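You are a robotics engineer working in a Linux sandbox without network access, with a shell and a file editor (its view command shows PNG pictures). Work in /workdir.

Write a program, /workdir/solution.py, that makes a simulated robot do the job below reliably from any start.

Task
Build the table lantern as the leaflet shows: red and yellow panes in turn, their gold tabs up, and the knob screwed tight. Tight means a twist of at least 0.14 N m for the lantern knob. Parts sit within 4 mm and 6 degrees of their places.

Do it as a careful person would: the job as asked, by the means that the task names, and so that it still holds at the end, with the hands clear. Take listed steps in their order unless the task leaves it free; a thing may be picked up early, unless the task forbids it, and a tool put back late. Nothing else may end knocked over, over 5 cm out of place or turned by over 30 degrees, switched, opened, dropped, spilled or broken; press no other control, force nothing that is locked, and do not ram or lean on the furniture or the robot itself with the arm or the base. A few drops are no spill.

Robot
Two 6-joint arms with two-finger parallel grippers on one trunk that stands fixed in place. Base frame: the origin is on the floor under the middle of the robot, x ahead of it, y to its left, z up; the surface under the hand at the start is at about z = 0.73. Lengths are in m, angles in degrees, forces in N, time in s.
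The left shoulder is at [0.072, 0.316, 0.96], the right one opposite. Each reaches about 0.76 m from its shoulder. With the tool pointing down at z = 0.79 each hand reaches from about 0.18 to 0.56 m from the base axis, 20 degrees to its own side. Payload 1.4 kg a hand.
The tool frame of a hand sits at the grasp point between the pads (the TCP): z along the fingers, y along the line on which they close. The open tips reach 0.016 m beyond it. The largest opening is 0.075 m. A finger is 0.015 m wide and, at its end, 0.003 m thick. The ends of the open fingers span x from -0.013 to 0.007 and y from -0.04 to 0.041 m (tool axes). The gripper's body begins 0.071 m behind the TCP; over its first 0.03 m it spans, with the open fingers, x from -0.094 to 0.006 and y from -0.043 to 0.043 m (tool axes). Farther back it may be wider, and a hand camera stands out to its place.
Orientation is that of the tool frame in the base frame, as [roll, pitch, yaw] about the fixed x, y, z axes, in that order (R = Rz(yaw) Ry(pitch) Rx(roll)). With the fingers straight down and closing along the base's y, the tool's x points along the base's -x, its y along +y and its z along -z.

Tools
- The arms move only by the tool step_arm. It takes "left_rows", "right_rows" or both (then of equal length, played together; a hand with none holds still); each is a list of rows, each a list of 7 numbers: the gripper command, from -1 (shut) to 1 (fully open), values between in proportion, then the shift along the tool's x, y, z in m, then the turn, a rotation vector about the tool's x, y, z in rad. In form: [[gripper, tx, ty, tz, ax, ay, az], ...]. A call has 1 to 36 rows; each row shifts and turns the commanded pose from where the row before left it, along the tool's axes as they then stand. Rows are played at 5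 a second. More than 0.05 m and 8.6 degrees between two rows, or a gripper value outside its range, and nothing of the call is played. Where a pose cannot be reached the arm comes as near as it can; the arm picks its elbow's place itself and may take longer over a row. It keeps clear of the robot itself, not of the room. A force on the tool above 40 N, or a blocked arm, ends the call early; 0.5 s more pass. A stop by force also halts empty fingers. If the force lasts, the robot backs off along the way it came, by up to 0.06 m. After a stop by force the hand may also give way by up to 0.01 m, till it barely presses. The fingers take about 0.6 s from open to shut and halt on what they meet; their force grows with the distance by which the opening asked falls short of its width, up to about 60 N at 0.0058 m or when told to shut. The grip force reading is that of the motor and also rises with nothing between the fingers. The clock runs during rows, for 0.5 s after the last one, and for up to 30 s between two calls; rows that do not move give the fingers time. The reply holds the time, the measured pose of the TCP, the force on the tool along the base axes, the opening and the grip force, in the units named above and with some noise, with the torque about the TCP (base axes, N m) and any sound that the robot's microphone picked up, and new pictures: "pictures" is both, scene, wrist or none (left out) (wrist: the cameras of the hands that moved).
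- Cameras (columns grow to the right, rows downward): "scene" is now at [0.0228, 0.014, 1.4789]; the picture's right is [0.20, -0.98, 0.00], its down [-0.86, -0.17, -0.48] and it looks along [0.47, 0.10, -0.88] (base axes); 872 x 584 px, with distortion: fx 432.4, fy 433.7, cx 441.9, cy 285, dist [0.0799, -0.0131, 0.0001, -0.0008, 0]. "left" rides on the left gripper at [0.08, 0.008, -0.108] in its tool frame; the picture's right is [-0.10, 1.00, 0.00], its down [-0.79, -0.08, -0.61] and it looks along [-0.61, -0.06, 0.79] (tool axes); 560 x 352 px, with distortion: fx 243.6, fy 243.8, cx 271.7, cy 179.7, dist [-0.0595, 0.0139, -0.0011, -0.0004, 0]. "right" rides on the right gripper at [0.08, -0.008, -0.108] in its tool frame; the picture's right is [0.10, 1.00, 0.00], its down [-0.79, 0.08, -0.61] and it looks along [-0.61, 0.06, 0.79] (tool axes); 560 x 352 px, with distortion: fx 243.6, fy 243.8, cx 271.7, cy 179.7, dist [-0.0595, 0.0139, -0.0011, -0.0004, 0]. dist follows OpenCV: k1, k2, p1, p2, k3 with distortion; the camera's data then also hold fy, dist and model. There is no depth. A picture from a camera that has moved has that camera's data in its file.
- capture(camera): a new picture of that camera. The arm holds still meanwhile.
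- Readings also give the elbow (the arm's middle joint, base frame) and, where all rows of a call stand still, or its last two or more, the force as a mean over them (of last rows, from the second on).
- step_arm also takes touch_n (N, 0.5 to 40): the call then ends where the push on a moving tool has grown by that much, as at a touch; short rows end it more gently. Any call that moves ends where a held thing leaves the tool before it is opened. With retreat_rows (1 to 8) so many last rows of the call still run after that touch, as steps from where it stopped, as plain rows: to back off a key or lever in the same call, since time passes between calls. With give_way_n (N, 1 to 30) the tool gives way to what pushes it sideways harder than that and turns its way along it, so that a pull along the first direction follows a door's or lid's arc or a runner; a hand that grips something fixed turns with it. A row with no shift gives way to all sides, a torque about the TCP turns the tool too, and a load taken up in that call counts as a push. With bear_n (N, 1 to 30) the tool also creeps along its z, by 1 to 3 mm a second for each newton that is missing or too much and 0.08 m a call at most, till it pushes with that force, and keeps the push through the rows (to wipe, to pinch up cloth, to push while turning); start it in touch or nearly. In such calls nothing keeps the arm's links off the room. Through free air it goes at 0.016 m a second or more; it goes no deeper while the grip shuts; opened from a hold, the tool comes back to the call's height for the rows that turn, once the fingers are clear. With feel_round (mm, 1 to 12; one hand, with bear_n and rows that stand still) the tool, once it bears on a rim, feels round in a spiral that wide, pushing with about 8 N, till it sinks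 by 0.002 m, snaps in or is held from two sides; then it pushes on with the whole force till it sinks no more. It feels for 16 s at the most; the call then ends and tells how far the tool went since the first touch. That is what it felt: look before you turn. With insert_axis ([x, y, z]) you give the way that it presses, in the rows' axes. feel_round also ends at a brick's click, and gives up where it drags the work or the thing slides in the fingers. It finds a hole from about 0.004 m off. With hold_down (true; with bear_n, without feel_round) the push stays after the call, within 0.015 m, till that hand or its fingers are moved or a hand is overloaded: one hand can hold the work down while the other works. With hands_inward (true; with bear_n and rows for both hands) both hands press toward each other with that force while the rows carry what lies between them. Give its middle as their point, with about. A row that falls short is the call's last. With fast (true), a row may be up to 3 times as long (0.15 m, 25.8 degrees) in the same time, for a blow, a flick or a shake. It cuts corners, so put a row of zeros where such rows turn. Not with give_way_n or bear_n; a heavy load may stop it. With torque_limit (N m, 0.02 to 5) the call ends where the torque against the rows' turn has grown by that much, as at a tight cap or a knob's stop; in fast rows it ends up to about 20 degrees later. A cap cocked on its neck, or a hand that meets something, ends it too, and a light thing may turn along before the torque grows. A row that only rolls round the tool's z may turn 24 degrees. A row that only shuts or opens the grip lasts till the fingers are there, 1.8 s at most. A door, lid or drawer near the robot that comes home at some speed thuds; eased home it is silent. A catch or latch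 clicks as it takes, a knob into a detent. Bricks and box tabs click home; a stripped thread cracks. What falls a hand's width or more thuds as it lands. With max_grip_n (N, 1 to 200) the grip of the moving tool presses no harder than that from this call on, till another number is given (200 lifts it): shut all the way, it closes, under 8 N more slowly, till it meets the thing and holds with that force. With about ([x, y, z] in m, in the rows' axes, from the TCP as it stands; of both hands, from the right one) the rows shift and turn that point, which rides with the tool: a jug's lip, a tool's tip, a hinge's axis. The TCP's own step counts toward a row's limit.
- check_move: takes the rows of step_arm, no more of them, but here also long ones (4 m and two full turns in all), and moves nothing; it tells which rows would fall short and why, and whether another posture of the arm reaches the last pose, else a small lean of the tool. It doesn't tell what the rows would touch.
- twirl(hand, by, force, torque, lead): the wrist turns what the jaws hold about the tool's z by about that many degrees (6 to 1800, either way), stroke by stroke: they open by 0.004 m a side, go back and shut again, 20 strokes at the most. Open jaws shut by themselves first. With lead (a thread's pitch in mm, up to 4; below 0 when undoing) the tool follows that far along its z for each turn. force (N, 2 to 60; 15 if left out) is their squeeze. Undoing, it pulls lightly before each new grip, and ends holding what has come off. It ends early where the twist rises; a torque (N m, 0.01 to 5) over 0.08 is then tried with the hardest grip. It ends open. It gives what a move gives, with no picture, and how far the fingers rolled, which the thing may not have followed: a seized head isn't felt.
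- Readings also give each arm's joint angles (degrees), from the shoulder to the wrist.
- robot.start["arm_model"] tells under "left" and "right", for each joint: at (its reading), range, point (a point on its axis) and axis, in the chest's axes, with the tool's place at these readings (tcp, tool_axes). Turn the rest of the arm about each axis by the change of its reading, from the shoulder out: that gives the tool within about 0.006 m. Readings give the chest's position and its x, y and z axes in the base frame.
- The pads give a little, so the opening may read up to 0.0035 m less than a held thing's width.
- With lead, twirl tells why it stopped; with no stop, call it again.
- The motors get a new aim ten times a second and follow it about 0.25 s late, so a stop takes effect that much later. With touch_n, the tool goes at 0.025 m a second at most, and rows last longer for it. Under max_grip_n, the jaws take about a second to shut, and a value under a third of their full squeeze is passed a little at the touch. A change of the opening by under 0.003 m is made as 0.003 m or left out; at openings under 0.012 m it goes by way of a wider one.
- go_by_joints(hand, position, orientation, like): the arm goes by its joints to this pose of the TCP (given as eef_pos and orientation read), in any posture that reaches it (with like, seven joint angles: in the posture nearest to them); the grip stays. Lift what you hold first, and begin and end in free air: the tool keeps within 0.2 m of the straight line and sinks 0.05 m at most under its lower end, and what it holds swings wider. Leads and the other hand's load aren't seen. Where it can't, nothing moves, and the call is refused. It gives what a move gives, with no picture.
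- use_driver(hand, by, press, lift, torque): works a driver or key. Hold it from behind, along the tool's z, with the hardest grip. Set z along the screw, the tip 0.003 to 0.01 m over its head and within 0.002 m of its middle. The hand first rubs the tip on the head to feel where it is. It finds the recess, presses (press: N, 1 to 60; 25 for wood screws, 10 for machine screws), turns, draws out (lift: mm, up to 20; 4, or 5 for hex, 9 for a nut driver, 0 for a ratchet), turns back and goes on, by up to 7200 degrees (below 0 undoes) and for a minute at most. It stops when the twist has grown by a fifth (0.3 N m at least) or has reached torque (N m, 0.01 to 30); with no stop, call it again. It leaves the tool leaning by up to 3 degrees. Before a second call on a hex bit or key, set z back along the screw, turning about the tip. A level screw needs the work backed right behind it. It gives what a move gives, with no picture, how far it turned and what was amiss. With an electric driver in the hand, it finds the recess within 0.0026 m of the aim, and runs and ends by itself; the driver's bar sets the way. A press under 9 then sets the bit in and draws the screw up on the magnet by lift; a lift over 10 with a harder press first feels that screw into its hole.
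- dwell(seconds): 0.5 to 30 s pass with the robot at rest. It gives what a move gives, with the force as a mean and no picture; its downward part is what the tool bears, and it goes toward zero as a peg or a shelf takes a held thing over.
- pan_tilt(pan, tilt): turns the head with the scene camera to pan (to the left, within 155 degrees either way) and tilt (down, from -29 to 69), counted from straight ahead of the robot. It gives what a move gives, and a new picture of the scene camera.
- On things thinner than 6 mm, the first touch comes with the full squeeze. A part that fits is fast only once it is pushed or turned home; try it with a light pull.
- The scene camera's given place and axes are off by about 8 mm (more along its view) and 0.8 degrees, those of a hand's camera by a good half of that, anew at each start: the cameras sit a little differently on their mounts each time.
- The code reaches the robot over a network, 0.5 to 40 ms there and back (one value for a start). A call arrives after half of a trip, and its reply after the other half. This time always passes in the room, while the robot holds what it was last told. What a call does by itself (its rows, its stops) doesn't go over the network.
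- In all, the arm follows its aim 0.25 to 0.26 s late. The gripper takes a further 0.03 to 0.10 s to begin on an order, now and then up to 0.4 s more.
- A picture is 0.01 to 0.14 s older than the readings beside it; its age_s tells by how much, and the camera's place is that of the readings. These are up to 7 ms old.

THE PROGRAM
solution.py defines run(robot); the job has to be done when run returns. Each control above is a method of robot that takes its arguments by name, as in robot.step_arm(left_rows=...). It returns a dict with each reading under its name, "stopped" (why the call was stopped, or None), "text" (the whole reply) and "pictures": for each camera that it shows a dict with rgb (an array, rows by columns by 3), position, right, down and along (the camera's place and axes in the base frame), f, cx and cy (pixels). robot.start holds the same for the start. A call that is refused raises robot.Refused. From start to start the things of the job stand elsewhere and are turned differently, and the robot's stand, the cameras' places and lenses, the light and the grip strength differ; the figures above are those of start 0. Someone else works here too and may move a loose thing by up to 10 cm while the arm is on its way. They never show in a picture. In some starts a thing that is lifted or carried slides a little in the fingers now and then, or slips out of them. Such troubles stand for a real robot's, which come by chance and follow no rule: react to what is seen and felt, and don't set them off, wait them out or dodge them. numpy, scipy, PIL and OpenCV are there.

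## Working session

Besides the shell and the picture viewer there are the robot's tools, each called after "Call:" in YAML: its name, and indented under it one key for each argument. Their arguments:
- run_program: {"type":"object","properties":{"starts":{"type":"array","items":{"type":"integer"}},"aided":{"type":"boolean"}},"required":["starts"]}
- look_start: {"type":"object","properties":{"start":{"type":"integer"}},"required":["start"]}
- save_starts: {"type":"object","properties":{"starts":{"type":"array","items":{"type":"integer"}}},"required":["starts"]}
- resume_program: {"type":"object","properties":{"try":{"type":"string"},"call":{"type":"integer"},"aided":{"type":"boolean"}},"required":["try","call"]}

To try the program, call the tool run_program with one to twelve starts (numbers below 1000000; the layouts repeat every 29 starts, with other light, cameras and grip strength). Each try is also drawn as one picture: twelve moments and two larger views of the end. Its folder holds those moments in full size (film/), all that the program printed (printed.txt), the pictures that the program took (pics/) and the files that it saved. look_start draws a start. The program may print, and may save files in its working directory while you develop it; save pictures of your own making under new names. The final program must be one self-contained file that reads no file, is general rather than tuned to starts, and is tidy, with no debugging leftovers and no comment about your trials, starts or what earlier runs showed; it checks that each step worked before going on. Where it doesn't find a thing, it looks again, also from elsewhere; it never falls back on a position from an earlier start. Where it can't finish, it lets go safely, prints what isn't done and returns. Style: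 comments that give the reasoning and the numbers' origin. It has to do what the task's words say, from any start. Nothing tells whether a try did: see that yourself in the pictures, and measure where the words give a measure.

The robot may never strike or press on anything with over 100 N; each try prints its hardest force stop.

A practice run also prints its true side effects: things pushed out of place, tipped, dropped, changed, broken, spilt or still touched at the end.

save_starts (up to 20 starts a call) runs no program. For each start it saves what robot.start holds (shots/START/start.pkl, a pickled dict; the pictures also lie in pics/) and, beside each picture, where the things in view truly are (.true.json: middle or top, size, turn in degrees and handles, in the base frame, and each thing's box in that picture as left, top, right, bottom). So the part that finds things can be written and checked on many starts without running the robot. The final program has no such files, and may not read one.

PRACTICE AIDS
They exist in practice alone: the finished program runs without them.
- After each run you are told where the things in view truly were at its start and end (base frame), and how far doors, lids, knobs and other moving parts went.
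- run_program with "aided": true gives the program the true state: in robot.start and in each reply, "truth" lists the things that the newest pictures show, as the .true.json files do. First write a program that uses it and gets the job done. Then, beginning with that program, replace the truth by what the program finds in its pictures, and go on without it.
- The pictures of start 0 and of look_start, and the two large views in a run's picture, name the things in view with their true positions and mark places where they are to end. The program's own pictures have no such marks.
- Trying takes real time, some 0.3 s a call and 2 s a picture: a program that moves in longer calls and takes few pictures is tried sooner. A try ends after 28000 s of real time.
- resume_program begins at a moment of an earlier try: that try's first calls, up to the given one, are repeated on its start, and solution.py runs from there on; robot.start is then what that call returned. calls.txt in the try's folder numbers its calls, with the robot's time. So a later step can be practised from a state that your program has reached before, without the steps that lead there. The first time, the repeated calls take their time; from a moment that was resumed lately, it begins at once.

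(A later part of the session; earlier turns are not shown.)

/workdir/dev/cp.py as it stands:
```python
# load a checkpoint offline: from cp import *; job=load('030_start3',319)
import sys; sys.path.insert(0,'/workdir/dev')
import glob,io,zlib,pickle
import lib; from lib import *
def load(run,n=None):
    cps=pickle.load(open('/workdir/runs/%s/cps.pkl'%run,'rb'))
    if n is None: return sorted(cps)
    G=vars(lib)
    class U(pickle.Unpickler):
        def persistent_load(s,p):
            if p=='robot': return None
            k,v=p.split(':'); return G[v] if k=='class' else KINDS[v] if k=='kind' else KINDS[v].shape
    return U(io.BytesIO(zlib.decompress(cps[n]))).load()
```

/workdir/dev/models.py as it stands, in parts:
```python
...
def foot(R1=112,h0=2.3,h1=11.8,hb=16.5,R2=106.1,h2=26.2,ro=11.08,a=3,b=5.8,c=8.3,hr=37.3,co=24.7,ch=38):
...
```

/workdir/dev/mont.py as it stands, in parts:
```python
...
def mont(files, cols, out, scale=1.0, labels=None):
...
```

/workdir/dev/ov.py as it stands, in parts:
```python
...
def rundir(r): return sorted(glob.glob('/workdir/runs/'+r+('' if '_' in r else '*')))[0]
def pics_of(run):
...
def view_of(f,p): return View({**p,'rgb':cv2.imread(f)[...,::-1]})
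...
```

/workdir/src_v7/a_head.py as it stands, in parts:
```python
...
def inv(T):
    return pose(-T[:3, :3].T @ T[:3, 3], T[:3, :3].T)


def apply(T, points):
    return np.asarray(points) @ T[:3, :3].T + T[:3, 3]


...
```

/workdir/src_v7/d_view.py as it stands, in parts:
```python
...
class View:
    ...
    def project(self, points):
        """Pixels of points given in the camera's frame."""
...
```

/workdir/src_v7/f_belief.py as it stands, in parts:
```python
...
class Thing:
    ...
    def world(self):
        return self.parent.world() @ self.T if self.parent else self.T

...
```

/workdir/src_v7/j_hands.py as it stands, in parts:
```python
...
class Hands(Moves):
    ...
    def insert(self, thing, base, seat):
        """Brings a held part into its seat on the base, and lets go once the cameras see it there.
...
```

```bash
cd /workdir && export OMP_NUM_THREADS=1 OPENBLAS_NUM_THREADS=1 && cat > dev/crop.py <<'E'
# head pictures cropped around the lantern: crop.py RUN n...
import sys; sys.path.insert(0,'/workdir/dev')
from ov import *
import cp
run=rundir(sys.argv[1]); P=pics_of(run); name=os.path.basename(run); job=cp.load(name,cp.load(name)[-1]); ims=[]; labels=[]
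for n in map(int,sys.argv[2:]):
    n=min((k for k in P if 'scene' in P[k][0]),key=lambda k:abs(k-n)); v=view_of(*P[n])
    u=v.project(apply(inv(job.head.world()),job.foot.world()[:3,3]+0.08*Z)).astype(int); im=cv2.imread(P[n][0])[u[1]-75:u[1]+75,u[0]-75:u[0]+75]
    ims.append(cv2.resize((255*(im/255)**.7).astype('uint8'),None,fx=3,fy=3,interpolation=cv2.INTER_CUBIC)); labels.append(str(n))
mont(ims,4,'/workdir/view/ov.png',labels=labels)
E
python3 dev/crop.py 034_start29 292 440 487 530 542 575 590 628
```

```text
(no output)
```

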